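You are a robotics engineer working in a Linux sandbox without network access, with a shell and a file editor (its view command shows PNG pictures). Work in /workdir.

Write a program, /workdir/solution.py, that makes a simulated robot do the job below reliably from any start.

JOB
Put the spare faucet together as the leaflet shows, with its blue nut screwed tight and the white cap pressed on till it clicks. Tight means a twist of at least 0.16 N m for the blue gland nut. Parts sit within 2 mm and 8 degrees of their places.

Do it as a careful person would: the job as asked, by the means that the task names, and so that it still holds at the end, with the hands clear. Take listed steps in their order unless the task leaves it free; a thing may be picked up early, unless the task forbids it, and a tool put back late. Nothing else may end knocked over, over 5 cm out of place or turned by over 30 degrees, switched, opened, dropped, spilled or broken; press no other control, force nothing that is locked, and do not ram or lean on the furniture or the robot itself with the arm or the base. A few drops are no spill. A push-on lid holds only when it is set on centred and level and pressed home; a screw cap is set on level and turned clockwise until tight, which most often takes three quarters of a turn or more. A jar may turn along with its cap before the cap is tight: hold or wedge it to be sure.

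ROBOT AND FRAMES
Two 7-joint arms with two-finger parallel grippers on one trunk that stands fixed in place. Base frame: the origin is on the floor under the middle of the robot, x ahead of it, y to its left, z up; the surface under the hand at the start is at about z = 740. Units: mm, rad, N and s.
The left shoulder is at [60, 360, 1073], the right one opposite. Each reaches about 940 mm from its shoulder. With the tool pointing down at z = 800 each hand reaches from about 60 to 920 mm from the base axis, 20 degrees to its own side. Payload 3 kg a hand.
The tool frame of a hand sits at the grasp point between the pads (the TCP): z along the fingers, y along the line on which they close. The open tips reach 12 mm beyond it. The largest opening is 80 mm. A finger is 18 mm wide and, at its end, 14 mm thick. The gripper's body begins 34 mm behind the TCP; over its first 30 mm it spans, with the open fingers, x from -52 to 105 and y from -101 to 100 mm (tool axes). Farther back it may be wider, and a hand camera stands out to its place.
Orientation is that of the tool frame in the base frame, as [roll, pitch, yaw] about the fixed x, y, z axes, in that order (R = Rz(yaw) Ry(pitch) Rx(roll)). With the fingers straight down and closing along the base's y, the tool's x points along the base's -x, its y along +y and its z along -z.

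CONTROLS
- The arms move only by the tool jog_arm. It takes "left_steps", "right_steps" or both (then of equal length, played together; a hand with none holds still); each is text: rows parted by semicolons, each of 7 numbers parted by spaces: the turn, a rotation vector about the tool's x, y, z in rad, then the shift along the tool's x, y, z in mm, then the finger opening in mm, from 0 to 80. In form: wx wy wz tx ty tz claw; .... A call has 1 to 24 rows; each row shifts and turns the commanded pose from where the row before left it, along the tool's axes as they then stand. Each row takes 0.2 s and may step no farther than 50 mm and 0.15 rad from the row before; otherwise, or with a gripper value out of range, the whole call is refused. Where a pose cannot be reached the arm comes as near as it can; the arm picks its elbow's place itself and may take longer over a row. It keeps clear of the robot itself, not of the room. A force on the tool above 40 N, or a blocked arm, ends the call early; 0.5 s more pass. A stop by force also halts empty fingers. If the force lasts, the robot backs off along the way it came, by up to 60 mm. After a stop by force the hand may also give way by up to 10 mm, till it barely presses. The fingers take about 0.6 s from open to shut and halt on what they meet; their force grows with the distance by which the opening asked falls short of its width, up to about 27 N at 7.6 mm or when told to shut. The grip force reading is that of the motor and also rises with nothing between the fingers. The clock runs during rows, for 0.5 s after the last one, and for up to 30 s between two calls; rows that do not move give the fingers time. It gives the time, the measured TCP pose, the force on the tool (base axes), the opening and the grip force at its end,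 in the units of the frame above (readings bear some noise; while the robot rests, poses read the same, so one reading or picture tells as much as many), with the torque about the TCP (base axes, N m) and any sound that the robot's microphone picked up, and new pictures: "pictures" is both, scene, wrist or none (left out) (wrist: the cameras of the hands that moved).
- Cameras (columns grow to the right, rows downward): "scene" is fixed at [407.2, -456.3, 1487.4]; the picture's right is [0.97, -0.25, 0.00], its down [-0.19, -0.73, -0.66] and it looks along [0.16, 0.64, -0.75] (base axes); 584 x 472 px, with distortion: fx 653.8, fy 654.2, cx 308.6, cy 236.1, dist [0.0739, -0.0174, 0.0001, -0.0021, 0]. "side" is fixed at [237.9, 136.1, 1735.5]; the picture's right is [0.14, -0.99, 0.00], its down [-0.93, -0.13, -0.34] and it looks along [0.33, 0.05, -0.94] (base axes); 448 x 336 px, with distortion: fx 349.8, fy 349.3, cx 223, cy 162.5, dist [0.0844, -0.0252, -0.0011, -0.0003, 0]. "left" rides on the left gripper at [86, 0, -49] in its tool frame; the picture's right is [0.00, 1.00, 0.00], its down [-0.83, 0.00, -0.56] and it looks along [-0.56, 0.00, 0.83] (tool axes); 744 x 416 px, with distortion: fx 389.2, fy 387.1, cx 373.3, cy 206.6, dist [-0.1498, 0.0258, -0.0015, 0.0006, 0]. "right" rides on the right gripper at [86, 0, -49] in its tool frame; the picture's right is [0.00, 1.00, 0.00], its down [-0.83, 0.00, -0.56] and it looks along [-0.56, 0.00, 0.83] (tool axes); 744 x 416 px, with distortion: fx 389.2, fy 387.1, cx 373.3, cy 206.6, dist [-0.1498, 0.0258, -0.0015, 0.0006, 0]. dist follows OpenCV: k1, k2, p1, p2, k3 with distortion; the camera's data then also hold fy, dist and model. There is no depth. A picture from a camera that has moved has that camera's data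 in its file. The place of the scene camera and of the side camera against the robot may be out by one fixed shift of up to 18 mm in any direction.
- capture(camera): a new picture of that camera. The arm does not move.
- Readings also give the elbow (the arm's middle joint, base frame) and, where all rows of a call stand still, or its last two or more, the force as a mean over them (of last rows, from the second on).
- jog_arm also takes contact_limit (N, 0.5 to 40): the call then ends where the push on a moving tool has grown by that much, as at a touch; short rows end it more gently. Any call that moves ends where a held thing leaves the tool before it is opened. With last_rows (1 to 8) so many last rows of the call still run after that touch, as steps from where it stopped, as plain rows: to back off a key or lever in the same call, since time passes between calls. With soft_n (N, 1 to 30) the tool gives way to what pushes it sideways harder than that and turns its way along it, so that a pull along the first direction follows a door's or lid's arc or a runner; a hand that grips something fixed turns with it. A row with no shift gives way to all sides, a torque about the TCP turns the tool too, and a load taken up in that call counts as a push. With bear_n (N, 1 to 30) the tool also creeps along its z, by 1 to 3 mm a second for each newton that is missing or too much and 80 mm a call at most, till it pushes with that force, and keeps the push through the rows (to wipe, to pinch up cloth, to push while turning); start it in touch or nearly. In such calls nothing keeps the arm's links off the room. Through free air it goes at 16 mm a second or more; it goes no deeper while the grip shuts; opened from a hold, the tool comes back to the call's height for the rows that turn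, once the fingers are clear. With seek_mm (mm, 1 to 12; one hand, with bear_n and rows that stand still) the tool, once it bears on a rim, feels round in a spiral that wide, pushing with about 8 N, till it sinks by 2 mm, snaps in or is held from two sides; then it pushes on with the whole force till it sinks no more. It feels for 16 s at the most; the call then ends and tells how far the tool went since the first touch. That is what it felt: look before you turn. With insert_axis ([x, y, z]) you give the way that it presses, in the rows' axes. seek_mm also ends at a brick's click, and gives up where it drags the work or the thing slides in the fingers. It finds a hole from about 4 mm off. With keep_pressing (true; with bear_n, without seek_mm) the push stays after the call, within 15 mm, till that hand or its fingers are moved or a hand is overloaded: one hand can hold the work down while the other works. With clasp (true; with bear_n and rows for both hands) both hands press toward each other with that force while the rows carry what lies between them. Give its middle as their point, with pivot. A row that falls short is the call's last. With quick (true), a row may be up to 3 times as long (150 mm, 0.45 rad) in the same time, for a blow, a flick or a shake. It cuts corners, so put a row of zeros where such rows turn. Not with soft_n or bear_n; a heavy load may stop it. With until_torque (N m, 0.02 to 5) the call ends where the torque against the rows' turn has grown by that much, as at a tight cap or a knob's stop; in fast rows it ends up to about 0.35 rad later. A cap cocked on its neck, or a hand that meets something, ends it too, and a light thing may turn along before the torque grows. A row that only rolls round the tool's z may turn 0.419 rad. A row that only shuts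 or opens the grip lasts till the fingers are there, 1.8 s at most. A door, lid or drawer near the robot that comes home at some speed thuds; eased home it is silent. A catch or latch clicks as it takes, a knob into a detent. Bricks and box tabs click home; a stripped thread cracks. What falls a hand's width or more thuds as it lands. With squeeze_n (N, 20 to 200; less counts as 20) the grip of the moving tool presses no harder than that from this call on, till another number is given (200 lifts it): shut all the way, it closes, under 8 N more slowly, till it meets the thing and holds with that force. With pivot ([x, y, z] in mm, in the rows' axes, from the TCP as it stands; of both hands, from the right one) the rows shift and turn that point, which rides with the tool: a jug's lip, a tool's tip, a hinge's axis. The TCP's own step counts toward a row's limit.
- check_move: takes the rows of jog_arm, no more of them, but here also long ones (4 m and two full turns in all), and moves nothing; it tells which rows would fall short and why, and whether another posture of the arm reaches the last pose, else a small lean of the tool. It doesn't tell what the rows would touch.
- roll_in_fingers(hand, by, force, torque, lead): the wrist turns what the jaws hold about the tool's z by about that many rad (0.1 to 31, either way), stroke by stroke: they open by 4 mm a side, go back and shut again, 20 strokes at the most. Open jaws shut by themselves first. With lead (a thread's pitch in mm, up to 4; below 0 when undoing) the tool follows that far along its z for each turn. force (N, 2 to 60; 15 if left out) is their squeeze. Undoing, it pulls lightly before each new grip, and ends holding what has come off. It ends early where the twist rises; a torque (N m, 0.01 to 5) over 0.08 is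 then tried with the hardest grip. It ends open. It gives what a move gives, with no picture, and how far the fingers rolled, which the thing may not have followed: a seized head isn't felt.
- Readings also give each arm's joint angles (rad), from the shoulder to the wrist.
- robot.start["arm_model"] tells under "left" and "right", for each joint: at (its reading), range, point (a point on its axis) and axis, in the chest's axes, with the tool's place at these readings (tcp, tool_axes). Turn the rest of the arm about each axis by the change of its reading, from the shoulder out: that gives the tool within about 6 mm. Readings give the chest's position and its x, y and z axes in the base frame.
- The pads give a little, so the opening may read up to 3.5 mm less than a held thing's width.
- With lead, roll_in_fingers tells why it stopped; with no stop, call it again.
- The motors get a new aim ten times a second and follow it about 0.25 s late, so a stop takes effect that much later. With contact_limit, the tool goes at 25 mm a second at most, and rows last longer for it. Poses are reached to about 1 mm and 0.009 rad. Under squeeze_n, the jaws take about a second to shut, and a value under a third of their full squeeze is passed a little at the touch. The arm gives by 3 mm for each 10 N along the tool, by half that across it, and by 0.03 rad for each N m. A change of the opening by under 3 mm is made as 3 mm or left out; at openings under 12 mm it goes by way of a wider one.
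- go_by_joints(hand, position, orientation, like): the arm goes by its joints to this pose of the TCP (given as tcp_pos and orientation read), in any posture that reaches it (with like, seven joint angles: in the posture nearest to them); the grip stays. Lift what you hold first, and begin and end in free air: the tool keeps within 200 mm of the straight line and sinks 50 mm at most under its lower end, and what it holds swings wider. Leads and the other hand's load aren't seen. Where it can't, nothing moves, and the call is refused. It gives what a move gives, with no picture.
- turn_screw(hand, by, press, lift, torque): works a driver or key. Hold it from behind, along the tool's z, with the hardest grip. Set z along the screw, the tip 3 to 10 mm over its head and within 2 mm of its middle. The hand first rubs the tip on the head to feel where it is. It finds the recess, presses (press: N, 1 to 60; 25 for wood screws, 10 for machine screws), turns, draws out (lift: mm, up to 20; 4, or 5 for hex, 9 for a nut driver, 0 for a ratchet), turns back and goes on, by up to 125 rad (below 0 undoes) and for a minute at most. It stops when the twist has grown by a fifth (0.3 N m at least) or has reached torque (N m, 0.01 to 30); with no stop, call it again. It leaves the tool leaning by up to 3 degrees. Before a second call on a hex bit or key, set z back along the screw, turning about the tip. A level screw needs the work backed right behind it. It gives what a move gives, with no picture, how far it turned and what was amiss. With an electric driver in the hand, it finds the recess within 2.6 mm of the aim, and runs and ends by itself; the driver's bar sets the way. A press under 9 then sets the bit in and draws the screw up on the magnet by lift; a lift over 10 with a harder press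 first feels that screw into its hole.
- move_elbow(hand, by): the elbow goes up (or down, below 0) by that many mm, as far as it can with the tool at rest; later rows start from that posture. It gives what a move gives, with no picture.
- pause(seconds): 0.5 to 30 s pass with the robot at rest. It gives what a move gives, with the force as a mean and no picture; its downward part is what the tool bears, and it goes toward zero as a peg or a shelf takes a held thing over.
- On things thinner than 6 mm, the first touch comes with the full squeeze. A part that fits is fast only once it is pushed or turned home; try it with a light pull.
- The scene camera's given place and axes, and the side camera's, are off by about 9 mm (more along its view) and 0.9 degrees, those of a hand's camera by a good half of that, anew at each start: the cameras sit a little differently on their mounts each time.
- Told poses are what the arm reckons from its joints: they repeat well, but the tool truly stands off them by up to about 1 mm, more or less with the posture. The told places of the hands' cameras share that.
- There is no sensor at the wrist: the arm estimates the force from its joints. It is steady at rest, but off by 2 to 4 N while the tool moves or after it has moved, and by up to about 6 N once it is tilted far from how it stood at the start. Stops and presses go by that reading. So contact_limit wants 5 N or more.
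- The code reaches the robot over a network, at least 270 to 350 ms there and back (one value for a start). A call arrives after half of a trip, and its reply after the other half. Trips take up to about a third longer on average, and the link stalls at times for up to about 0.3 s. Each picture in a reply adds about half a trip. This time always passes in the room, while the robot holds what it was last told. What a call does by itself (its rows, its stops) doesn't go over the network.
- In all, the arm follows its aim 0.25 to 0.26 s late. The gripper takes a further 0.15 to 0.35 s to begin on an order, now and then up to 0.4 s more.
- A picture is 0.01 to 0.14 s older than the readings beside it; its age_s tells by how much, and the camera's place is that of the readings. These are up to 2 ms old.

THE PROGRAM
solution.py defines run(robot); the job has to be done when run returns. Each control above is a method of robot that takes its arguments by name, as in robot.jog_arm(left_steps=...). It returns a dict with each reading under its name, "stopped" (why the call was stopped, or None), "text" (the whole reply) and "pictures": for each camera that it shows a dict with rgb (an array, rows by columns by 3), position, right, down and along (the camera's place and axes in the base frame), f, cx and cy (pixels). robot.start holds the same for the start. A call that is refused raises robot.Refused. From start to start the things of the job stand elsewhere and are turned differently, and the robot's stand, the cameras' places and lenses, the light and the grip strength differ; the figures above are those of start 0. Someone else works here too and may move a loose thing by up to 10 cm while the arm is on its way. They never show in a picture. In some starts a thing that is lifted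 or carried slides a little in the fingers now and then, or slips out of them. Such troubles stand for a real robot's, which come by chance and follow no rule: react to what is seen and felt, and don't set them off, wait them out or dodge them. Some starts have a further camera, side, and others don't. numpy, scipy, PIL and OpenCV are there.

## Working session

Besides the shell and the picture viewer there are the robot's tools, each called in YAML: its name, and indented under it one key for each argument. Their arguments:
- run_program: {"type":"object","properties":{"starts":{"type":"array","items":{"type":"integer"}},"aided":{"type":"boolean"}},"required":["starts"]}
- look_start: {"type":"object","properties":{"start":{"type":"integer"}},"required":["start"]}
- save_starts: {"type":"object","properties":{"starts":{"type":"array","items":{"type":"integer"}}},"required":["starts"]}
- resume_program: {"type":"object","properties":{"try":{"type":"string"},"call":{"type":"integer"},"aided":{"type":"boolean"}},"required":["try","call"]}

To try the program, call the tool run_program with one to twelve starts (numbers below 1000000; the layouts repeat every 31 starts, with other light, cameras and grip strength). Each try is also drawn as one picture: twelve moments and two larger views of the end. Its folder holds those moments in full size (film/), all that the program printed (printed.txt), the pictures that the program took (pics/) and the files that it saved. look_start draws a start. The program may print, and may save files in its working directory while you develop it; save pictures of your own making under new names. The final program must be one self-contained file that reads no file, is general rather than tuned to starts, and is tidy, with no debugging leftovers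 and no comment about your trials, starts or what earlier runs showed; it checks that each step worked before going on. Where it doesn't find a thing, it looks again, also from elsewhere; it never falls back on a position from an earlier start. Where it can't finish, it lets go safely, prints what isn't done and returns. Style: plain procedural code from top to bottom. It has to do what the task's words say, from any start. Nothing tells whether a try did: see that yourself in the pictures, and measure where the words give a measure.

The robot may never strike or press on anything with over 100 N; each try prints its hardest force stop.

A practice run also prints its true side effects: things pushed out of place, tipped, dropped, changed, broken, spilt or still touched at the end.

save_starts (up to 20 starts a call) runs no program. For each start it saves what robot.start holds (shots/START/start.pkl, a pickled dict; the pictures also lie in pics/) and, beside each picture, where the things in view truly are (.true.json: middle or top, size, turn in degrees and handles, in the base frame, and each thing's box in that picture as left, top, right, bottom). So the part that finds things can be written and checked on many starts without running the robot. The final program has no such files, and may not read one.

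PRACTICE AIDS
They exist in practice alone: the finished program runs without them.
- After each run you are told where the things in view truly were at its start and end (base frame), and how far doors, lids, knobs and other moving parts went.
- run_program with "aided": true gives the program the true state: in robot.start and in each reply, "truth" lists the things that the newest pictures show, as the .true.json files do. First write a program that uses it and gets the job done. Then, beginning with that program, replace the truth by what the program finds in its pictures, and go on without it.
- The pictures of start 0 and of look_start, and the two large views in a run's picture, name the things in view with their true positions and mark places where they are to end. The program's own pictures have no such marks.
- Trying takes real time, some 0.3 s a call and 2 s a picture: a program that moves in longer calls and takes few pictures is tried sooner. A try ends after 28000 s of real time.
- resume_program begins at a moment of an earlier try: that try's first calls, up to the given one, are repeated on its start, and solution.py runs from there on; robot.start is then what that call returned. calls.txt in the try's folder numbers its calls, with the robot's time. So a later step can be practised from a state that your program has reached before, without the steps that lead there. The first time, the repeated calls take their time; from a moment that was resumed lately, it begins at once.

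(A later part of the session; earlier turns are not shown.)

```bash
cd /workdir; wc -l dev/src/*.py; cat dev/build.sh; cat dev/src/a_head.py dev/src/b_move.py
```

```text
   69 dev/src/a_head.py
  199 dev/src/b_move.py
  497 dev/src/c_see.py
  352 dev/src/d_plan.py
  301 dev/src/e_steps.py
 1418 total
#!/bin/bash
cd /workdir; cat dev/src/[a-z]_*.py > dev/prog.py
if [ "$1" = final ]; then cp dev/prog.py solution.py; else cat dev/prog.py dev/wrap.py $2 > solution.py; fi
python -c "import ast;ast.parse(open('solution.py').read())"; wc -l solution.py
"""Put the spare faucet together in the leaflet's order.

The left hand surveys the table, calibrates its camera on the faucet's bore and fits the parts
one by one. A part that it cannot take as it must go in is first moved to a free spot.
Lengths are in mm and angles in degrees, in the base frame unless said otherwise.
"""
import itertools

import cv2
import numpy as np
from scipy import ndimage
from scipy.optimize import least_squares
from scipy.spatial.distance import cdist
from scipy.spatial.transform import Rotation

TABLE = 740.0
RIM = TABLE + 105.0          # top of the faucet's bore
CARRY = RIM + 80.0           # height of the TCP on the way
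TIP = 12.5                   # the fingertips reach this far beyond the TCP
WRIST = 207.0                # from the TCP back to the wrist
WRIST_OFFSET = 88.0          # from there sideways to the end of the forearm
ARM = 710.0                  # from the shoulder to the end of the forearm, not quite stretched
SHOULDER = {'left': np.array([60.0, 360.0, 1073.0]), 'right': np.array([60.0, -360.0, 1073.0])}
SIDE = {'left': 1, 'right': -1}           # the arms mirror each other
PARK = {'left': (600, 370, 1020), 'right': (360, -540, 1060)}
CAMERA = np.array([86.0, 0.0, -49.0])     # in the tool frame
SIGHT = np.array([-0.563, 0.0, 0.827])
# Boxes round half of the hand in the tool frame: its body in three steps, a plug, the camera, its strut, the wrist.
HAND = [[(-20, 0, -55), (20, 101, -34)], [(-26, 0, -80), (26, 101, -55)], [(-34, 0, -160), (34, 101, -80)],
        [(-52, 0, -82), (0, 20, -42)], [(72, 0, -80), (106, 22, -45)], [(0, 0, -95), (90, 12, -68)],
        [(-58, 0, -330), (58, 58, -110)]]
# Balls (x, height, radius) that make up the faucet from its nozzle to its stand, and its plate; the bore is at x = 0.
FAUCET = [(-77, 38, 15), (-69, 55, 11.5), (-60, 67, 11.5), (-50, 72, 11.5), (-40, 74, 11.5), (-30, 75, 11.5),
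          (0, 58, 23), (0, 76, 23), (0, 94, 23), (28, 80, 20), (55, 80, 20)]
PLATE = np.array([[-31, -60, 0], [100, 60, 5]])
SURVEYS = [((0, 0), 0), ((40, -70), 30), ((-50, 0), -35)]     # a shift and a turn for each round of looks
CELL, MAP_CORNER, MAP_SIZE = 5.0, np.array([330.0, -480.0]), (160, 240)

# In the leaflet's order. drums: (radius, from, to) over the part's foot; tone: log brightness,
# red and blue against the wood; tips: height of the fingertips over the foot in the grip;
# width: the opening then; seat: height of the foot against the rim when fitted.
PARTS = {
    'strainer': dict(colour='grey', tone=(0.0, -0.17, 0.3), drums=[(14, 0, 12.2)], tips=6, width=26.5, seat=-51),
    'seat ring': dict(colour='grey', tone=(-0.9, -0.16, 0.33), drums=[(14, 0, 9.8)], tips=5.5, width=26.5, seat=-39),
    'disc': dict(colour='grey', tone=(0.55, -0.17, 0.31), drums=[(14, 0, 11)], tips=5.5, width=26.5, seat=-28),
    'spindle': dict(colour='brass', tone=(-0.6, 0.26, -1.1), tips=21, width=11, seat=-17,
                    drums=[(14, 0, 7), (6, 7, 33), (4.6, 33, 45), (2.8, 45, 53)]),
    'packing ring': dict(colour='red', tone=(-1.0, 0.8, 0.1), drums=[(14, 0, 10.2)], tips=5.5, width=26.5, seat=-9),
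    'nut': dict(colour='blue', tone=(-0.65, -0.55, 1.27), drums=[(22.5, 0, 16.3)], tips=6, width=43.7, seat=-10),
    'lever': dict(colour='blue', tone=(-0.65, -0.55, 1.27), drums=[(11.5, 0, 11.5)], tips=2.5, width=22, seat=16),
    'cap': dict(colour='grey', tone=(0.55, -0.17, 0.31), drums=[(9, 0, 10), (7, 10, 11.5)], tips=4, width=17, seat=29),
}
HANDLE = ((0, 62, 68.5), (6.4, 8, 4), 7.0)     # of the lever: distances from the hub's middle, half widths there, height
# A strip (from, to) of the top face that tells which way up a part lies, and the roughness that parts the two ways.
FACES = {'strainer': (2, 9.5, 0.07), 'nut': (9, 21, 0.025), 'lever': (36, 60, 0.014), 'cap': (-6, 6, 0.045)}
SPINDLE_TOP = 36.0           # over the rim
SQUARE = 7.0                 # the opening on the spindle's square

world = {}


class Trouble(Exception):
    """A step did not go as it should; it may be tried again."""


class Lost(Exception):
    """The job cannot be finished."""


# ---------------------------------------------------------------- moving

def spin(yaw):
    return Rotation.from_euler('z', yaw, degrees=True).as_matrix()


def frame(yaw, lean):
    """Tool axes with the fingers down; a positive lean points them away from the camera."""
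    return spin(yaw) @ Rotation.from_euler('y', -lean, degrees=True).as_matrix() @ np.diag([-1.0, 1.0, -1.0])


def wrap(angle, period=360.0):
    return (angle + period / 2) % period - period / 2


def bearing(hand, p):
    x, y = np.asarray(p)[:2] - SHOULDER[hand][:2]
    return np.degrees(np.arctan2(y, x))


def distance(hand, p):
    return np.linalg.norm(np.asarray(p)[..., :2] - SHOULDER[hand][:2], axis=-1)


def wrist_at(p, yaw, lean):
    return np.asarray(p) - WRIST * frame(yaw, lean)[:, 2]


def in_reach(hand, p, yaw, lean):
    """Whether the arm gets there without stretching fully or running a wrist joint to its end."""
    fingers = frame(yaw, lean)[:, 2]
    wrist = p - WRIST * fingers
    arm, az = wrist - SHOULDER[hand], bearing(hand, wrist)
    stretch = np.hypot(arm @ fingers, np.sqrt(arm @ arm - (arm @ fingers) ** 2) - WRIST_OFFSET)
    outward = np.degrees(np.arcsin(fingers @ spin(az)[:, 0]))
    return stretch <= ARM and distance(hand, wrist) > 290 + 7 * max(0, outward) and -190 <= SIDE[hand] * (yaw - az) <= 108


def drawn_in(hand, p, yaw, lean):
    """The nearest place, higher or closer to the shoulder, that is in reach and clear of what stands on the table."""
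    points = obstacles()
    for back, up in sorted(itertools.product(range(0, 400, 5), range(0, 120, 20)), key=lambda way: way[0] + 0.4 * way[1]):
        nearer = p + spin(bearing(hand, p)) @ (-back, 0, up)
        if in_reach(hand, nearer, yaw, lean) and clearance(points, nearer, yaw, lean, 80) > 15:
            return nearer
    raise Trouble('a place to look from is out of reach')


def measured(hand):
    reply = world['reply']
    axes = Rotation.from_euler('xyz', reply[hand + '_orientation']).as_matrix()
    return np.array(reply[hand + '_tcp_pos'], float), axes


def adopt_pose(hand):
    """Take the measured pose for the commanded one; the last joint tells how the wrist is wound."""
    p, axes = measured(hand)
    wound = bearing(hand, p) + SIDE[hand] * np.degrees(world['reply'][hand + '_joint angles'][6])
    yaw = wound + wrap(np.degrees(np.arctan2(-axes[0, 1], axes[1, 1])) - wound)
    world[hand].update(p=p, axes=axes, yaw=yaw, lean=np.degrees(np.arcsin(-axes[2, 0])))


def jog(hand, rows, **options):
    """Play the rows and return why they were stopped, or None."""
    for first in range(0, len(rows), 24):
        text = '; '.join(' '.join(f'{v:.5f}' for v in [*row, world[hand]['opening']]) for row in rows[first:first + 24])
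        world['reply'] = world['robot'].jog_arm(**{hand + '_steps': text}, **options)
        world['heard'] += world['reply'].get('heard') or ''
        if world['reply']['stopped']:
            return world['reply']['stopped']
    return None


def move(hand, p, yaw=None, lean=None, step=45.0, **limit):
    """Move straight. With a limit of force or torque, the result says whether that ended the move."""
    arm = world[hand]
    start = np.array([*arm['p'], arm['yaw'], arm['lean']])
    goal = np.array([*p, arm['yaw'] if yaw is None else yaw, arm['lean'] if lean is None else lean], float)
    way = goal - start
    count = max(np.linalg.norm(way[:3]) / step, np.linalg.norm(way[3:]) / 7.0, 0.5)
    count = int(np.ceil(count if limit else 1.5 * count))
    rows, here, axes = [], arm['p'], arm['axes']
    for t in np.arange(1, count + 1) / count:
        pose = start + way * (t if limit else t * t * (3 - 2 * t))
        turned = frame(*pose[3:])
        rows.append([*Rotation.from_matrix(axes.T @ turned).as_rotvec(), *(axes.T @ (pose[:3] - here))])
        here, axes = pose[:3], turned
    stopped = jog(hand, rows, **limit)
    if not stopped:
        arm.update(p=goal[:3], axes=axes, yaw=goal[3], lean=goal[4])
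        if not limit and np.linalg.norm(measured(hand)[0] - goal[:3]) > 15:
            adopt_pose(hand)
            raise Trouble('the arm fell short of its aim')
        return False
    if 'contact_limit' in limit and 'as much as was asked' in stopped:
        along = np.clip((measured(hand)[0] - start[:3]) @ way[:3] / (way[:3] @ way[:3]), 0, 1)
        arm['p'] = start[:3] + along * way[:3]
        return True
    adopt_pose(hand)
    if 'until_torque' in limit and ('torque' in stopped or 'twist' in stopped):
        return True
    raise Trouble(stopped)


def settle(hand):
    """Take out what error a move in free air has left."""
    arm = world[hand]
    p = arm['p']
    for _ in range(3):
        here, axes = measured(hand)
        twisted = Rotation.from_matrix(axes.T @ arm['axes']).magnitude() > 0.012
        if np.linalg.norm((here - p) * (1, 1, 0.6)) < 0.6 and not twisted:
            return
        arm.update(p=here, axes=axes if twisted else arm['axes'])
        move(hand, p)
    if np.linalg.norm(measured(hand)[0] - p) > 6:
        adopt_pose(hand)
        raise Trouble('the arm does not get there')


def move_exactly(hand, p, yaw=None, lean=None):
    move(hand, p, yaw, lean)
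    settle(hand)


def lower(hand, p):
    """Go down where nothing should be in the way."""
    if move(hand, p, step=5, contact_limit=9) or measured(hand)[0][2] > p[2] + 2.5:
        raise Trouble('the hand met something on its way down')
    settle(hand)


def set_fingers(hand, opening):
    world[hand]['opening'] = float(np.clip(opening, 0, 80))
    jog(hand, [[0] * 6] * 2)
    return world['reply'][hand + '_opening']


def raise_elbow(hand):
    """The elbow drifts sideways as the hand moves, to where the forearm could meet a wall."""
    arm = world[hand]
    out = SIDE[hand] * (world['reply'][hand + '_elbow'] - SHOULDER[hand])
    aside = out @ spin(bearing(hand, wrist_at(arm['p'], arm['yaw'], arm['lean'])))[:, 1]
    if abs(aside) > 55 or (aside > 20 and out[1] > 30):
        world['reply'] = world['robot'].move_elbow(hand=hand, by=100)


def glide(hand, p, yaw, lean):
    """Move straight with the elbow kept up; in stages near the shoulder, where it drifts fast."""
    arm = world[hand]
    start, goal = np.array([*arm['p'], arm['yaw'], arm['lean']]), np.array([*p, yaw, lean])
    near = min(distance(hand, wrist_at(pose[:3], *pose[3:])) for pose in (start, goal)) < 530
    stages = 1 + near * int(np.linalg.norm((goal - start) * (0.5, 0.5, 1, 1, 2)) / 55)
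    for pose in np.linspace(start, goal, stages + 1)[1:]:
        raise_elbow(hand)
        move(hand, pose[:3], *pose[3:])
    raise_elbow(hand)


def rise(hand):
    arm = world[hand]
    if arm['p'][2] < CARRY - 1:
        glide(hand, (*arm['p'][:2], CARRY), arm['yaw'], arm['lean'])


def travel(hand, p, yaw, lean):
    """Go up, across and down, turning on the robot's side of the table if the way is tight."""
    if p is not PARK[hand]:
        park('right' if hand == 'left' else 'left')
    rise(hand)
    arm = world[hand]
    start = np.array([*arm['p'], arm['yaw'], arm['lean']])
    goal = np.array([p[0], p[1], max(p[2], CARRY), yaw, lean])
    poses = start + np.linspace(0, 1, 15)[:, None] * (goal - start)
    room = [clearance(world['fixed'], pose[:3], *pose[3:], arm['opening']) for pose in poses]
    if min(room) < min(room[0], room[-1], 25) - 3 or not all(in_reach(hand, pose[:3], *pose[3:]) for pose in poses[2:-2]):
        print('  via', round(min(room)))
        middle = np.r_[SHOULDER[hand][:2] + 560 * spin(bearing(hand, world.get('bore', p)))[:2, 0], CARRY + 20]
        glide(hand, middle, start[3], 0)
        glide(hand, middle, yaw, 0)
    glide(hand, goal[:3], yaw, lean)
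    if p[2] < CARRY:
        glide(hand, p, yaw, lean)
    settle(hand)


def unwind(hand):
    """Go back to the first posture by the joints, as straight moves cannot bring a flipped wrist back."""
    start = world['robot'].start
    world['reply'] = world['robot'].go_by_joints(hand=hand, position=start[hand + '_tcp_pos'],
                                                 orientation=start[hand + '_orientation'], like=start[hand + '_joint angles'])
    adopt_pose(hand)


def park(hand):
    if np.linalg.norm(world[hand]['p'] - PARK[hand]) > 10:
        travel(hand, PARK[hand], bearing(hand, PARK[hand]), 0)
```

```bash
cd /workdir; cat dev/src/c_see.py
```

```text
# ---------------------------------------------------------------- pictures

def tones_of(soft, hand):
    """Log brightness, red and blue of each pixel against the wood, made good where the picture is overexposed."""
    red, green, blue = np.moveaxis(np.log(soft + 6), -1, 0)
    tones = np.dstack([green, red - green, blue - green])
    clipped = np.moveaxis(soft > 248, -1, 0)
    if 'wood' not in world[hand]:
        warm = (red - blue > 0.3) & (red - blue < 1.0)
        world[hand]['wood'] = np.r_[np.median(green[warm]), np.median(tones[warm & ~clipped[0], 1:], axis=0)]
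    tones -= world[hand]['wood'].astype(np.float32)
    glare = clipped[1] & (tones[..., 0] + tones[..., 2] < 0.42)
    tones[glare, 2] = np.minimum(tones[glare, 2], 0)
    tones[clipped[0], 1] = np.maximum(tones[clipped[0], 1], -0.5 * tones[clipped[0], 2])
    tones[..., 0] += np.clip((soft[..., 2] - 235) / 20, 0, 1) * np.maximum(0, 0.5 - tones[..., 0])
    return tones


def shoot(hand):
    shot = world['robot'].capture(camera=hand)['pictures'][hand]
    u, _, vt = np.linalg.svd(np.column_stack([shot['right'], shot['down'], shot['along']]))
    soft = cv2.GaussianBlur(shot['rgb'].astype(np.float32), (0, 0), 0.7)
    cam = dict(told=(np.array(shot['position'], float), u @ vt), soft=soft, tones=tones_of(soft, hand),
               matrix=np.array([[shot['f'], 0, shot['cx']], [0, shot['fy'], shot['cy']], [0, 0, 1]]),
               dist=np.array(shot['dist'], float), stance=[world[hand][key] for key in ('p', 'yaw', 'lean')])
    return mounted(cam, world[hand]['mount'])


def mounted(cam, mount):
    """The camera with its told place corrected by a shift and a turn on its mount."""
    position, axes = cam['told']
    return dict(cam, position=position + axes @ mount[:3], axes=axes @ Rotation.from_rotvec(mount[3:6]).as_matrix())


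def project(cam, points):
    q = (np.asarray(points, float) - cam['position']) @ cam['axes']
    x, y = np.moveaxis(q[..., :2] / np.maximum(q[..., 2:], 1e-3), -1, 0)
    k1, k2, p1, p2, k3 = cam['dist']
    r2 = np.minimum(x * x + y * y, 4.0)
    k = 1 + r2 * (k1 + r2 * (k2 + r2 * k3))
    bent = np.stack([x * k + 2 * p1 * x * y + p2 * (r2 + 2 * x * x), y * k + p1 * (r2 + 2 * y * y) + 2 * p2 * x * y], -1)
    return bent * cam['matrix'].diagonal()[:2] + cam['matrix'][:2, 2]


def on_level(cam, pixels, z):
    """Where the rays of these pixels meet the height z."""
    flat = cv2.undistortPointsIter(np.asarray(pixels, float).reshape(-1, 1, 2), cam['matrix'], cam['dist'],
                                   None, None, (3, 30, 1e-8)).reshape(-1, 2)
    rays = np.c_[flat, np.ones(len(flat))] @ cam['axes'].T
    return cam['position'] + rays * ((z - cam['position'][2]) / rays[:, 2:])


def sample(image, pixels):
    where = np.clip(pixels, -1e4, 1e4).astype(np.float32).reshape(len(pixels), -1, 2)
    values = cv2.remap(image.astype(np.float32, copy=False), where, None, cv2.INTER_LINEAR)
    return values.reshape(pixels.shape[:-1] + image.shape[2:])


def level_grid(corner, size, cell, z):
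    x, y = np.meshgrid(*(corner[k] + cell * np.arange(size[k]) for k in (0, 1)), indexing='ij')
    return np.stack([x, y, np.full(x.shape, float(z))], -1)


def colour_masks(tones):
    red, blue = tones[..., 1], tones[..., 2]
    return {'grey': (blue - red > 0.25) & (blue - red <= 1.0), 'blue': blue - red > 1.0,
            'red': (red > 0.35) & (blue > -0.3), 'brass': (blue < -0.33) & (red > 0.03)}


def not_wood(tones):
    return np.any(list(colour_masks(tones).values()), axis=0)


def eye(hand):
    """Where the hand's camera is in the tool frame."""
    return CAMERA + np.column_stack([(0, 1, 0), np.cross(SIGHT, (0, 1, 0)), SIGHT]) @ world[hand]['mount'][:3]


def view_pose(target, far, yaw, lean):
    """The pose from which the left camera has the target in the middle of its picture."""
    return np.asarray(target, float) - frame(yaw, lean) @ (eye('left') + far * SIGHT), yaw, lean


def arc(radius, z, middle, half, count=40):
    """Points of a level circle about the origin, and their outward directions."""
    angles = np.radians(middle + np.linspace(-half, half, count))
    out = np.c_[np.cos(angles), np.sin(angles), np.zeros(count)]
    return radius * out + (0, 0, z), out


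def heading(cam, p):
    x, y = (p - cam['position'])[:2]
    return np.degrees(np.arctan2(y, x))


def long_axis(points):
    x, y = np.linalg.eigh(np.cov(points[:, :2].T))[1][:, 1]
    return np.degrees(np.arctan2(y, x))


def find_edges(cam, points, out, image, mix, span):
    """Search across a model's edge for the steepest rise of the mixed channels.

    Returns the pixels found, the directions of the search and a weight for each.
    """
    pixels = project(cam, points)
    along = project(cam, points + 0.1 * np.cross((0, 0, 1), out)) - pixels
    along /= np.linalg.norm(along, axis=1, keepdims=True)
    across = along[:, ::-1] * (1, -1)
    across *= np.sign(np.sum(across * (project(cam, points + 0.1 * out) - pixels), axis=1, keepdims=True))
    steps = np.arange(-span - 2, span + 2.01, 0.5)
    line = pixels[:, None] + across[:, None] * steps[:, None]
    profile = sum(sample(image, line + k * along[:, None]) for k in (-1, 0, 1)) / 3
    profile = np.sum(profile * np.reshape(mix, (-1, 1, 3)), axis=2)
    slope = (profile[:, 3:] - profile[:, :-3]) / 1.5
    best, row = 1 + np.argmax(slope[:, 1:-1], axis=1), np.arange(len(points))
    before, peak, after = (slope[row, best + k] for k in (-1, 0, 1))
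    offset = steps[best] + 0.75 + np.clip(0.25 * (before - after) / np.minimum(before - 2 * peak + after, -1e-6), -0.5, 0.5)
    inside = np.all((pixels > span + 3) & (pixels < np.array(image.shape[1::-1]) - span - 4), axis=1)
    good = inside & (peak >= np.maximum(before, after)) & (peak > 0.025)
    return pixels + across * offset[:, None], across, np.where(good, np.minimum(peak / 0.1, 1), 0)


def misfit(cam, points, edges):
    pixels, across, weight = edges
    return weight * np.sum((project(cam, points) - pixels) * across, axis=1)


def fit_edges(cam, pose, outline, spans):
    """Fit a pose (x, y, z, yaw) at its height to a picture. outline(cam, pose) gives the edges to go by."""
    pose = np.array(pose, float)
    for span in spans:
        points, out, image, mix = outline(cam, pose)
        edges = find_edges(cam, placed(points, pose), out @ spin(pose[3]).T, image, mix, span)
        free = [0, 1, 3] if np.abs(points[:, :2]).max() > 30 else [0, 1]
        change = np.eye(4)[free]
        fit = least_squares(lambda d: np.r_[misfit(cam, placed(points, pose + d @ change), edges), 0.05 * d],
                            np.zeros(len(free)), loss='cauchy', f_scale=0.5)
        pose += fit.x @ change
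    close = np.abs(misfit(cam, placed(points, pose), edges)) < edges[2]
    return dict(pose=pose, cam=cam, points=points @ spin(pose[3]).T, edges=edges, quality=np.mean(close * edges[2]))


def placed(points, pose):
    return points @ spin(pose[3]).T + pose[:3]


def solve_mount(sights):
    """The camera's mount, and the place of the one thing that all these fits show."""
    last = sights[-1]['pose']

    def errors(x):
        seen = [misfit(mounted(s['cam'], x), s['points'] + (*x[6:], last[2]), s['edges']) for s in sights]
        return np.concatenate(seen + [x[:3] / (3.2, 3.2, 7.5), x[3:6] / 0.0053])

    x = least_squares(errors, np.r_[np.zeros(6), last[:2]], loss='soft_l1', f_scale=0.5,
                      x_scale=[1, 1, 1, 0.01, 0.01, 0.01, 1, 1]).x
    return x[:6], np.r_[x[6:], last[2:]], np.mean(np.abs(errors(x)))


def calibrate(hand, pose, find):
    """Look at one thing from several sides, which gives both its pose and the camera's mount.

    find(cam, pose) fits the thing to a picture. Returns its pose and the pictures.
    """
    ahead, sights = bearing(hand, pose) / 2, []
    for offset, turn in [((0, 0, 170), 0), ((0, 0, 110), 0), ((-20, -50, 80), 0), ((0, 0, 70), -75), ((0, 0, 70), 75),
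                         ((0, 50, 60), 0), ((0, 0, 45), 0)]:
        travel(hand, drawn_in(hand, pose[:3] + offset, ahead + turn, 0), ahead + turn, 0)
        sight = find(shoot(hand), pose)
        if sight['quality'] > 0.35:
            sights.append(sight)
            mount, pose, error = solve_mount(sights)
            world[hand]['mount'] = mount
    print('  calibrated', hand, len(sights), sights and round(error, 2), sights and np.round(mount[:3], 1))
    if len(sights) < 5 or error > 1.0:
        world[hand]['mount'] = np.zeros(6)
        raise Trouble(f'the looks of the {hand} camera do not agree')
    world[hand]['calibrated'] = True
    return pose, [mounted(sight['cam'], mount) for sight in sights]


# ---------------------------------------------------------------- the faucet

def on_axis(height):
    """The point on the bore's axis that high over the rim."""
    return world['bore'] + (0, 0, height)


def ring_kernel(inner, outer):
    radius = np.hypot(*np.mgrid[-22:23, -22:23])
    ring = np.clip(radius - inner + 0.5, 0, 1) * np.clip(outer - radius + 0.5, 0, 1)
    return (ring / ring.sum()).astype(np.float32)


def spot_bore(cam):
    """The likeliest place of an orange ring with a dark inside at the rim's height, and its score."""
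    grid = level_grid((520, -120), (400, 480), 1.0, RIM)
    tones = sample(cam['tones'], project(cam, grid))
    orange = colour_masks(tones)['brass'].astype(np.float32)
    slope = np.array(np.gradient(cv2.GaussianBlur(tones[..., 0], (0, 0), 0.7)))
    slope /= np.hypot(*slope) + 0.04
    out = np.mgrid[-22:23, -22:23] / (np.hypot(*np.mgrid[-22:23, -22:23]) + 1e-6)
    edge = sum(cv2.filter2D(slope[k], -1, (ring_kernel(14.8, 16.6) * out[k]).astype(np.float32)) for k in (0, 1))
    score = edge * cv2.filter2D(orange, -1, ring_kernel(13, 17.5)) ** 2
    best = np.unravel_index(score.argmax(), score.shape)
    return score[best], grid[best]


def rim_outline(cam, pose):
    """The rim's far outer edge, by its colour, and its near inner edge, by its brightness."""
    away = heading(cam, pose[:3])
    (far, far_out), (near, near_out) = arc(17.05, 0, away, 75), arc(15.5, 0, away + 180, 75)
    mix = np.repeat([[-0.01, 0, 0.01], [0.01, 0.007, 0]], 40, axis=0)
    return np.vstack([far, near]), np.vstack([far_out, near_out]), cam['soft'], mix


def slide_outline(cam, pose, outline, span):
    """The pose within span of this one at which the outline lies on the most edges."""
    points, out, image, mix = outline(cam, pose)
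    points, out = placed(points, pose), out @ spin(pose[3]).T
    count = int(4 * span) + 1
    shifts = level_grid((-span, -span), (count, count), 0.5, 0).reshape(-1, 1, 3)
    outer, inner = (sample(image, project(cam, points + shifts + side * out)) for side in (0.6, -0.6))
    score = np.tanh(np.sum((outer - inner) * mix, axis=2) / 0.1).mean(axis=1)
    return pose + np.r_[shifts[score.argmax(), 0], 0]


def measure_bore(cam, pose):
    return fit_edges(cam, slide_outline(cam, pose, rim_outline, 14), rim_outline, (4, 2.5, 2))


def direction_of(cams, colour, radius, height):
    """The direction and the width of the widest thing that sticks out from the bore's axis in this colour."""
    points = arc(radius, height, 0, 179.5, 360)[0] + world['bore']
    there = np.mean([colour_masks(sample(cam['tones'], project(cam, points)))[colour] for cam in cams], axis=0) > 0.8
    runs = ndimage.label(ndimage.binary_closing(np.tile(there, 3), iterations=2))[0]
    widest = np.flatnonzero(runs == 1 + np.argmax(np.bincount(runs, minlength=2)[1:]))
    return wrap(np.sum(widest - 179.5) / max(len(widest), 1)), np.radians(len(widest)) * radius


def on_faucet(points):
    return placed(np.asarray(points), (*world['bore'][:2], TABLE, world['spout'] + 180))


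def near_plate(p, margin):
    q = (p[:2] - world['bore'][:2]) @ spin(world['spout'] + 180)[:2, :2]
    return np.all((q > PLATE[0, :2] - margin) & (q < PLATE[1, :2] + margin))


def faucet_pieces(margin=0.0):
    ball = np.vstack([arc(np.cos(up), np.sin(up), 0, 171, 20)[0] for up in np.radians([-65, -30, 0, 30, 65])])
    return [on_faucet(ball * (radius + margin) + (x, 0, z)) for x, z, radius in FAUCET]


def faucet_points():
    """Points on the faucet, on its plate and round the space under it."""
    under = [arc(radius, z, 0, 171, 20)[0] + (x, 0, 0) for x, top, radius in FAUCET for z in np.arange(5, top, 9)]
    return np.vstack(faucet_pieces() + [on_faucet(points) for points in under]
                     + [on_faucet(level_grid(PLATE[0], (27, 25), 5.0, PLATE[1, 2]).reshape(-1, 3))])


def map_obstacles(cams):
    """Points on all that stands on the table besides the loose parts.

    What hides the wood is taken to rise away from the robot as steeply as the leaflet's stand.
    """
    grid = level_grid(MAP_CORNER, MAP_SIZE, CELL, TABLE)
    bare, hidden = np.zeros((2, *MAP_SIZE), bool)
    for cam in cams:
        pixels = project(cam, grid)
        seen = sample(~fingers_in(cam), pixels) > 0.9
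        covered = sample(not_wood(cam['tones']), pixels) > 0.5
        bare |= seen & ~covered
        hidden |= seen & covered
    x, y, _ = np.moveaxis((grid - world['bore']) @ spin(world['spout'] + 180), -1, 0)
    hidden &= ~bare & ~((x > -110) & (x < 120) & (np.abs(y) < 62))
    for name, part in world['parts'].items():
        for point in part_points(name, part)[::7]:
            hidden &= np.hypot(*np.moveaxis(grid[..., :2] - point[:2], -1, 0)) > 15
    hidden = ndimage.binary_opening(ndimage.binary_closing(hidden, iterations=2), iterations=2)
    depth = np.zeros(MAP_SIZE)
    for row in range(1, MAP_SIZE[0]):
        depth[row] = (depth[row - 1] + CELL) * hidden[row]
    height = np.where(hidden, np.clip(1.75 * depth, 25, 330), 0)
    height[:, np.sum(hidden, axis=0) * CELL > 400] = 330
    lowest = ndimage.minimum_filter(height, 3)
    points = [grid[(height >= z) & (lowest < z)] + (0, 0, z) for z in np.arange(5, 331, 10)]
    world['fixed'] = np.vstack(points + [faucet_points()])
    world['bare'] = bare


def fingers_in(cam):
    """Where the picture shows the hand's own open fingers."""
    rows, columns = np.mgrid[:cam['tones'].shape[0], :cam['tones'].shape[1]]
    side = np.abs(columns - cam['matrix'][0, 2])
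    return (rows > 0.72 * len(rows) + np.maximum(0, side - 250) * 0.5) & (side > 105)


# ---------------------------------------------------------------- the loose parts

def handle_edge(side, z, first, last):
    x = np.linspace(first, last, 20)
    return np.c_[x, side * np.interp(x, *HANDLE[:2]), np.full(20, z)]


def part_pieces(name, tipped):
    """The part as convex pieces, each given by points on its edges. Tipped by 90, its top points along x."""
    pieces = [np.vstack([arc(radius, z, 0, 180, 37)[0] for z in ends]) for radius, *ends in PARTS[name]['drums']]
    if name == 'lever':
        pieces.append(np.vstack([handle_edge(side, z, 0, HANDLE[0][-1]) for side in (-1, 1) for z in (0, HANDLE[2])]))
    if tipped == 90:
        middle, angle = (26, 103.5) if name == 'spindle' else (pieces[0][:, 2].mean(), 90)
        pieces = [Rotation.from_euler('y', angle, degrees=True).apply(piece - (0, 0, middle)) for piece in pieces]
        lowest = np.vstack(pieces)[:, 2].min()
        pieces = [piece - (0, 0, lowest) for piece in pieces]
    return pieces


def part_points(name, part):
    return placed(np.vstack(part_pieces(name, part['tipped'])), part['pose'])


def silhouette(cam, pieces, corner, shape):
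    mask = np.zeros(shape, np.uint8)
    for piece in pieces:
        piece = piece[(piece - cam['position']) @ cam['axes'][:, 2] > 5]
        if not len(piece):
            continue
        hull = cv2.convexHull((project(cam, piece) - corner).astype(np.float32))
        cv2.fillConvexPoly(mask, np.round(hull * 16).astype(np.int32), 1, shift=4)
    return mask > 0


def match_blob(cam, name, tipped, blob, corner, hidden):
    """Put the part where what would be seen of it covers the blob best; the score is their overlap."""
    pixels = np.argwhere(blob)[:, ::-1] + corner
    middle = pixels.mean(axis=0)
    pieces, yaws = part_pieces(name, tipped), [0.0]
    if name == 'strainer':                # its polished sides mirror the wood
        pieces = [pieces[0][pieces[0][:, 2] > 21] if tipped == 90 else pieces[0] * (1, 1, 0.3) + (0, 0, 8.4)]
    if name == 'seat ring':               # the wood outshines its edge
        blob = ndimage.binary_dilation(blob, np.ones((3, 3)))
    if tipped == 90:
        yaws = range(0, 360 if name == 'spindle' else 180, 4) if name == world['fallen'] else world['parts'][name]['pose'][3:]
    elif name == 'lever':
        yaws = long_axis(on_level(cam, pixels[::3], TABLE + 6)) + np.array([0, 180])
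    place = on_level(cam, middle, TABLE + 10)[0]
    pose, matches = np.r_[place[:2], TABLE + PLATE[1, 2] * near_plate(place, 0), 0], []
    for yaw in yaws:
        pose = np.r_[pose[:3], yaw]
        for _ in range(2 if tipped == 90 and matches else 4):
            whole = silhouette(cam, [placed(piece, pose) for piece in pieces], corner, blob.shape)
            mask = whole & ~hidden
            if not mask.any():
                break
            ends = on_level(cam, [middle, np.argwhere(mask)[:, ::-1].mean(axis=0) + corner], TABLE + 8)
            pose[:2] += (ends[0] - ends[1])[:2]
        score = np.sum(mask & blob) / (np.sum(mask | blob) + 0.3 * np.sum(whole & hidden))
        matches.append(dict(name=name, score=score, pose=pose, tipped=tipped))
    return max(matches, key=lambda match: match['score'])


def candidates(colour, place):
    """The loose parts that a blob at this place may be, each with the way it is tipped."""
    for name in world['todo']:
        known = world['parts'].get(name, dict(pose=place, tipped=0))
        if PARTS[name]['colour'] == colour and np.linalg.norm(known['pose'][:2] - place[:2]) < 130:
            for tipped in (0, 90) if name == world['fallen'] and name != 'lever' else [known['tipped']]:
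                yield name, tipped


def changes(cam, first):
    """Where the picture differs from an earlier one that was taken from the same pose."""
    pixels = np.indices(cam['tones'].shape[1::-1]).T
    before = sample(first['tones'], project(first, on_level(cam, pixels, TABLE + 5)).reshape(pixels.shape))
    before += np.median(cam['tones'] - before, axis=(0, 1))
    low, high = (extreme(before, np.ones((3, 3))) for extreme in (cv2.erode, cv2.dilate))
    return (np.maximum(low - cam['tones'], cam['tones'] - high).max(axis=2) > 0.1) & ~fingers_in(cam)


def spot_parts(cam, first=None):
    """The best match for each blob that has wood around it or, failing that, is new against the first picture."""
    found, other = [], not_wood(cam['tones'])
    faucet, plate = (silhouette(cam, pieces, (0, 0), other.shape) for pieces in
                     (faucet_pieces(4), [on_faucet(list(itertools.product(*(PLATE + [[-3], [3]]).T)))]))
    new, masks = changes(cam, first) if first else True, colour_masks(cam['tones'])
    masks['grey'] &= ~ndimage.binary_dilation(ndimage.binary_opening(masks['blue'], iterations=2), iterations=4)
    for colour, mask in masks.items():
        hidden = faucet | plate if colour == 'grey' and not first else faucet
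        mask = ndimage.binary_fill_holes(ndimage.binary_closing(mask & new & ~hidden, iterations=2))
        mask = ndimage.binary_opening(mask & ~hidden)
        labels, _ = ndimage.label(mask)
        for label, box in enumerate(ndimage.find_objects(labels), 1):
            if any(s.start < 4 or s.stop > size - 4 for s, size in zip(box, mask.shape)):
                continue
            box = tuple(slice(max(0, s.start - 40), s.stop + 40) for s in box)
            blob, corner = labels[box] == label, np.array([box[1].start, box[0].start])
            middle = np.argwhere(blob)[:, ::-1].mean(axis=0) + corner
            place = on_level(cam, middle, TABLE + 8)[0]
            scale = ((place - cam['position']) @ cam['axes'][:, 2]) / cam['matrix'][0, 0]
            area = blob.sum() * scale ** 2
            around = ndimage.binary_dilation(blob, iterations=7) & ~ndimage.binary_dilation(blob, iterations=3)
            wood = around & ~other[box]
            apart = wood.sum() > 0.6 * np.sum(around & ~faucet[box] & ~plate[box])
            if not (150 < area < 3500 and (apart or first) and np.linalg.norm(place - world['bore']) < 480):
                continue
            matches = [match_blob(cam, name, tipped, blob, corner, hidden[box]) for name, tipped in candidates(colour, place)
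                       if name == world['fallen'] or not first]
            light = cam['tones'][box][..., 0]
            for match in matches if colour == 'grey' and not first else []:
                odd = np.percentile(light[blob], 75) - np.percentile(light[wood], 75) - PARTS[match['name']]['tone'][0]
                match['score'] -= 2 * max(0, abs(odd) - (0.45 if match['tipped'] else 0.25))
            found += sorted(matches, key=lambda match: match['score'])[-1:]
    return found


def top_outline(name):
    """The edges of the part that stand out against the table: the far side of its top, and the handle."""
    def outline(cam, pose):
        radius, _, top = PARTS[name]['drums'][0]
        away = heading(cam, pose[:3]) - pose[3]
        points, out = arc(radius, top, away, 75)
        if name == 'spindle':
            keep = np.abs(np.linspace(-75, 75, len(points))) > 32
            points, out = points[keep], out[keep]
        if name == 'lever':
            near, near_out = arc(radius, 0.5, away + 180, 70)
            points, out = np.vstack([points, near]), np.vstack([out, near_out])
            points, out = points[out[:, 0] < 0.3], out[out[:, 0] < 0.3]
            aside = (cam['position'] - pose[:3]) @ spin(pose[3])[:, 1]
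            for side in (-1, 1):
                points = np.vstack([points, handle_edge(side, 0.5 if side * aside > 7 else HANDLE[2], 22, 56)])
                out = np.vstack([out, [(0, side, 0)] * 20])
        tone = np.array(PARTS[name]['tone'])
        mix = tone * (0.15, 1, 1)
        return points, out, cam['tones'], -mix / (mix @ tone)
    return outline


def disc_windows(cam, foot, percent):
    """The direction in which a disc's two windows lie; they make up the darkest percent of its middle."""
    grid = level_grid((-11, -11), (89, 89), 0.25, 11)
    grid = grid[np.hypot(grid[..., 0], grid[..., 1]) < 11]
    light = sample(cam['tones'], project(cam, grid + foot))[:, 0]
    return long_axis(grid[light <= np.percentile(light, percent)])


def measure_part(cam, name, guesses):
    """The exact pose of a part that stands close to the camera, near one of these poses."""
    outline = top_outline(name)
    sights = [fit_edges(cam, slide_outline(cam, pose, outline, 5), outline, (4, 2.5, 2)) for pose in guesses]
    sight = max(sights, key=lambda sight: sight['quality'])
    if name == 'disc':
        sight['pose'][3] = disc_windows(cam, sight['pose'][:3], 17)
    return sight


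def upside_down(cam, name, pose):
    """Upside down, the lever is smooth where its ribs should be, and the others show holes or a hollow."""
    first, last, limit = FACES[name]
    top, yaw = (HANDLE[2], pose[3]) if name == 'lever' else (PARTS[name]['drums'][0][2], heading(cam, pose[:3]))
    strip = placed(level_grid((first, -3), (int(4 * (last - first)) + 1, 25), 0.25, top), np.r_[pose[:3], yaw])
    light = ndimage.gaussian_filter1d(sample(np.log(cam['soft'].sum(axis=2) + 18), project(cam, strip)), 6, axis=1)
    rough = np.std(light - ndimage.gaussian_filter1d(light, 6, axis=0)) > limit
    return rough != (name == 'lever')


def same_place(one, other):
    return np.linalg.norm(one['pose'][:2] - other['pose'][:2]) < 12


def note_parts(cams):
    """Keep the best sighting of each loose part, with one part to a place, and return these by name."""
    best = {}
    for match in sorted((match for cam in cams for match in spot_parts(cam)), key=lambda match: -match['score']):
        if match['score'] > 0.6 and not any(same_place(match, other) for other in best.values()):
            best.setdefault(match['name'], match)
    for name, part in best.items():
        if part['tipped'] == 90 and name != 'spindle':        # its outline is the same from both ends
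            before = world['parts'].get(name, part)['pose'][3]
            part['pose'][3] = before + wrap(part['pose'][3] - before, 180)
        world['parts'][name] = part
    return best


def survey(shift, turn):
    """Pictures of the whole work area from the left hand."""
    cams, world['left']['opening'] = [], 80
    for x, y, lean in [(740, 20, -4), (760, 330, -10), (520, 330, -18), (520, -60, -16)]:
        target = (x + shift[0], y + shift[1], TABLE)
        p, yaw, lean = view_pose(target, 400, 0.7 * bearing('left', target) + turn, lean)
        travel('left', drawn_in('left', p, yaw, lean), yaw, lean)
        cams.append(shoot('left'))
    return cams
```

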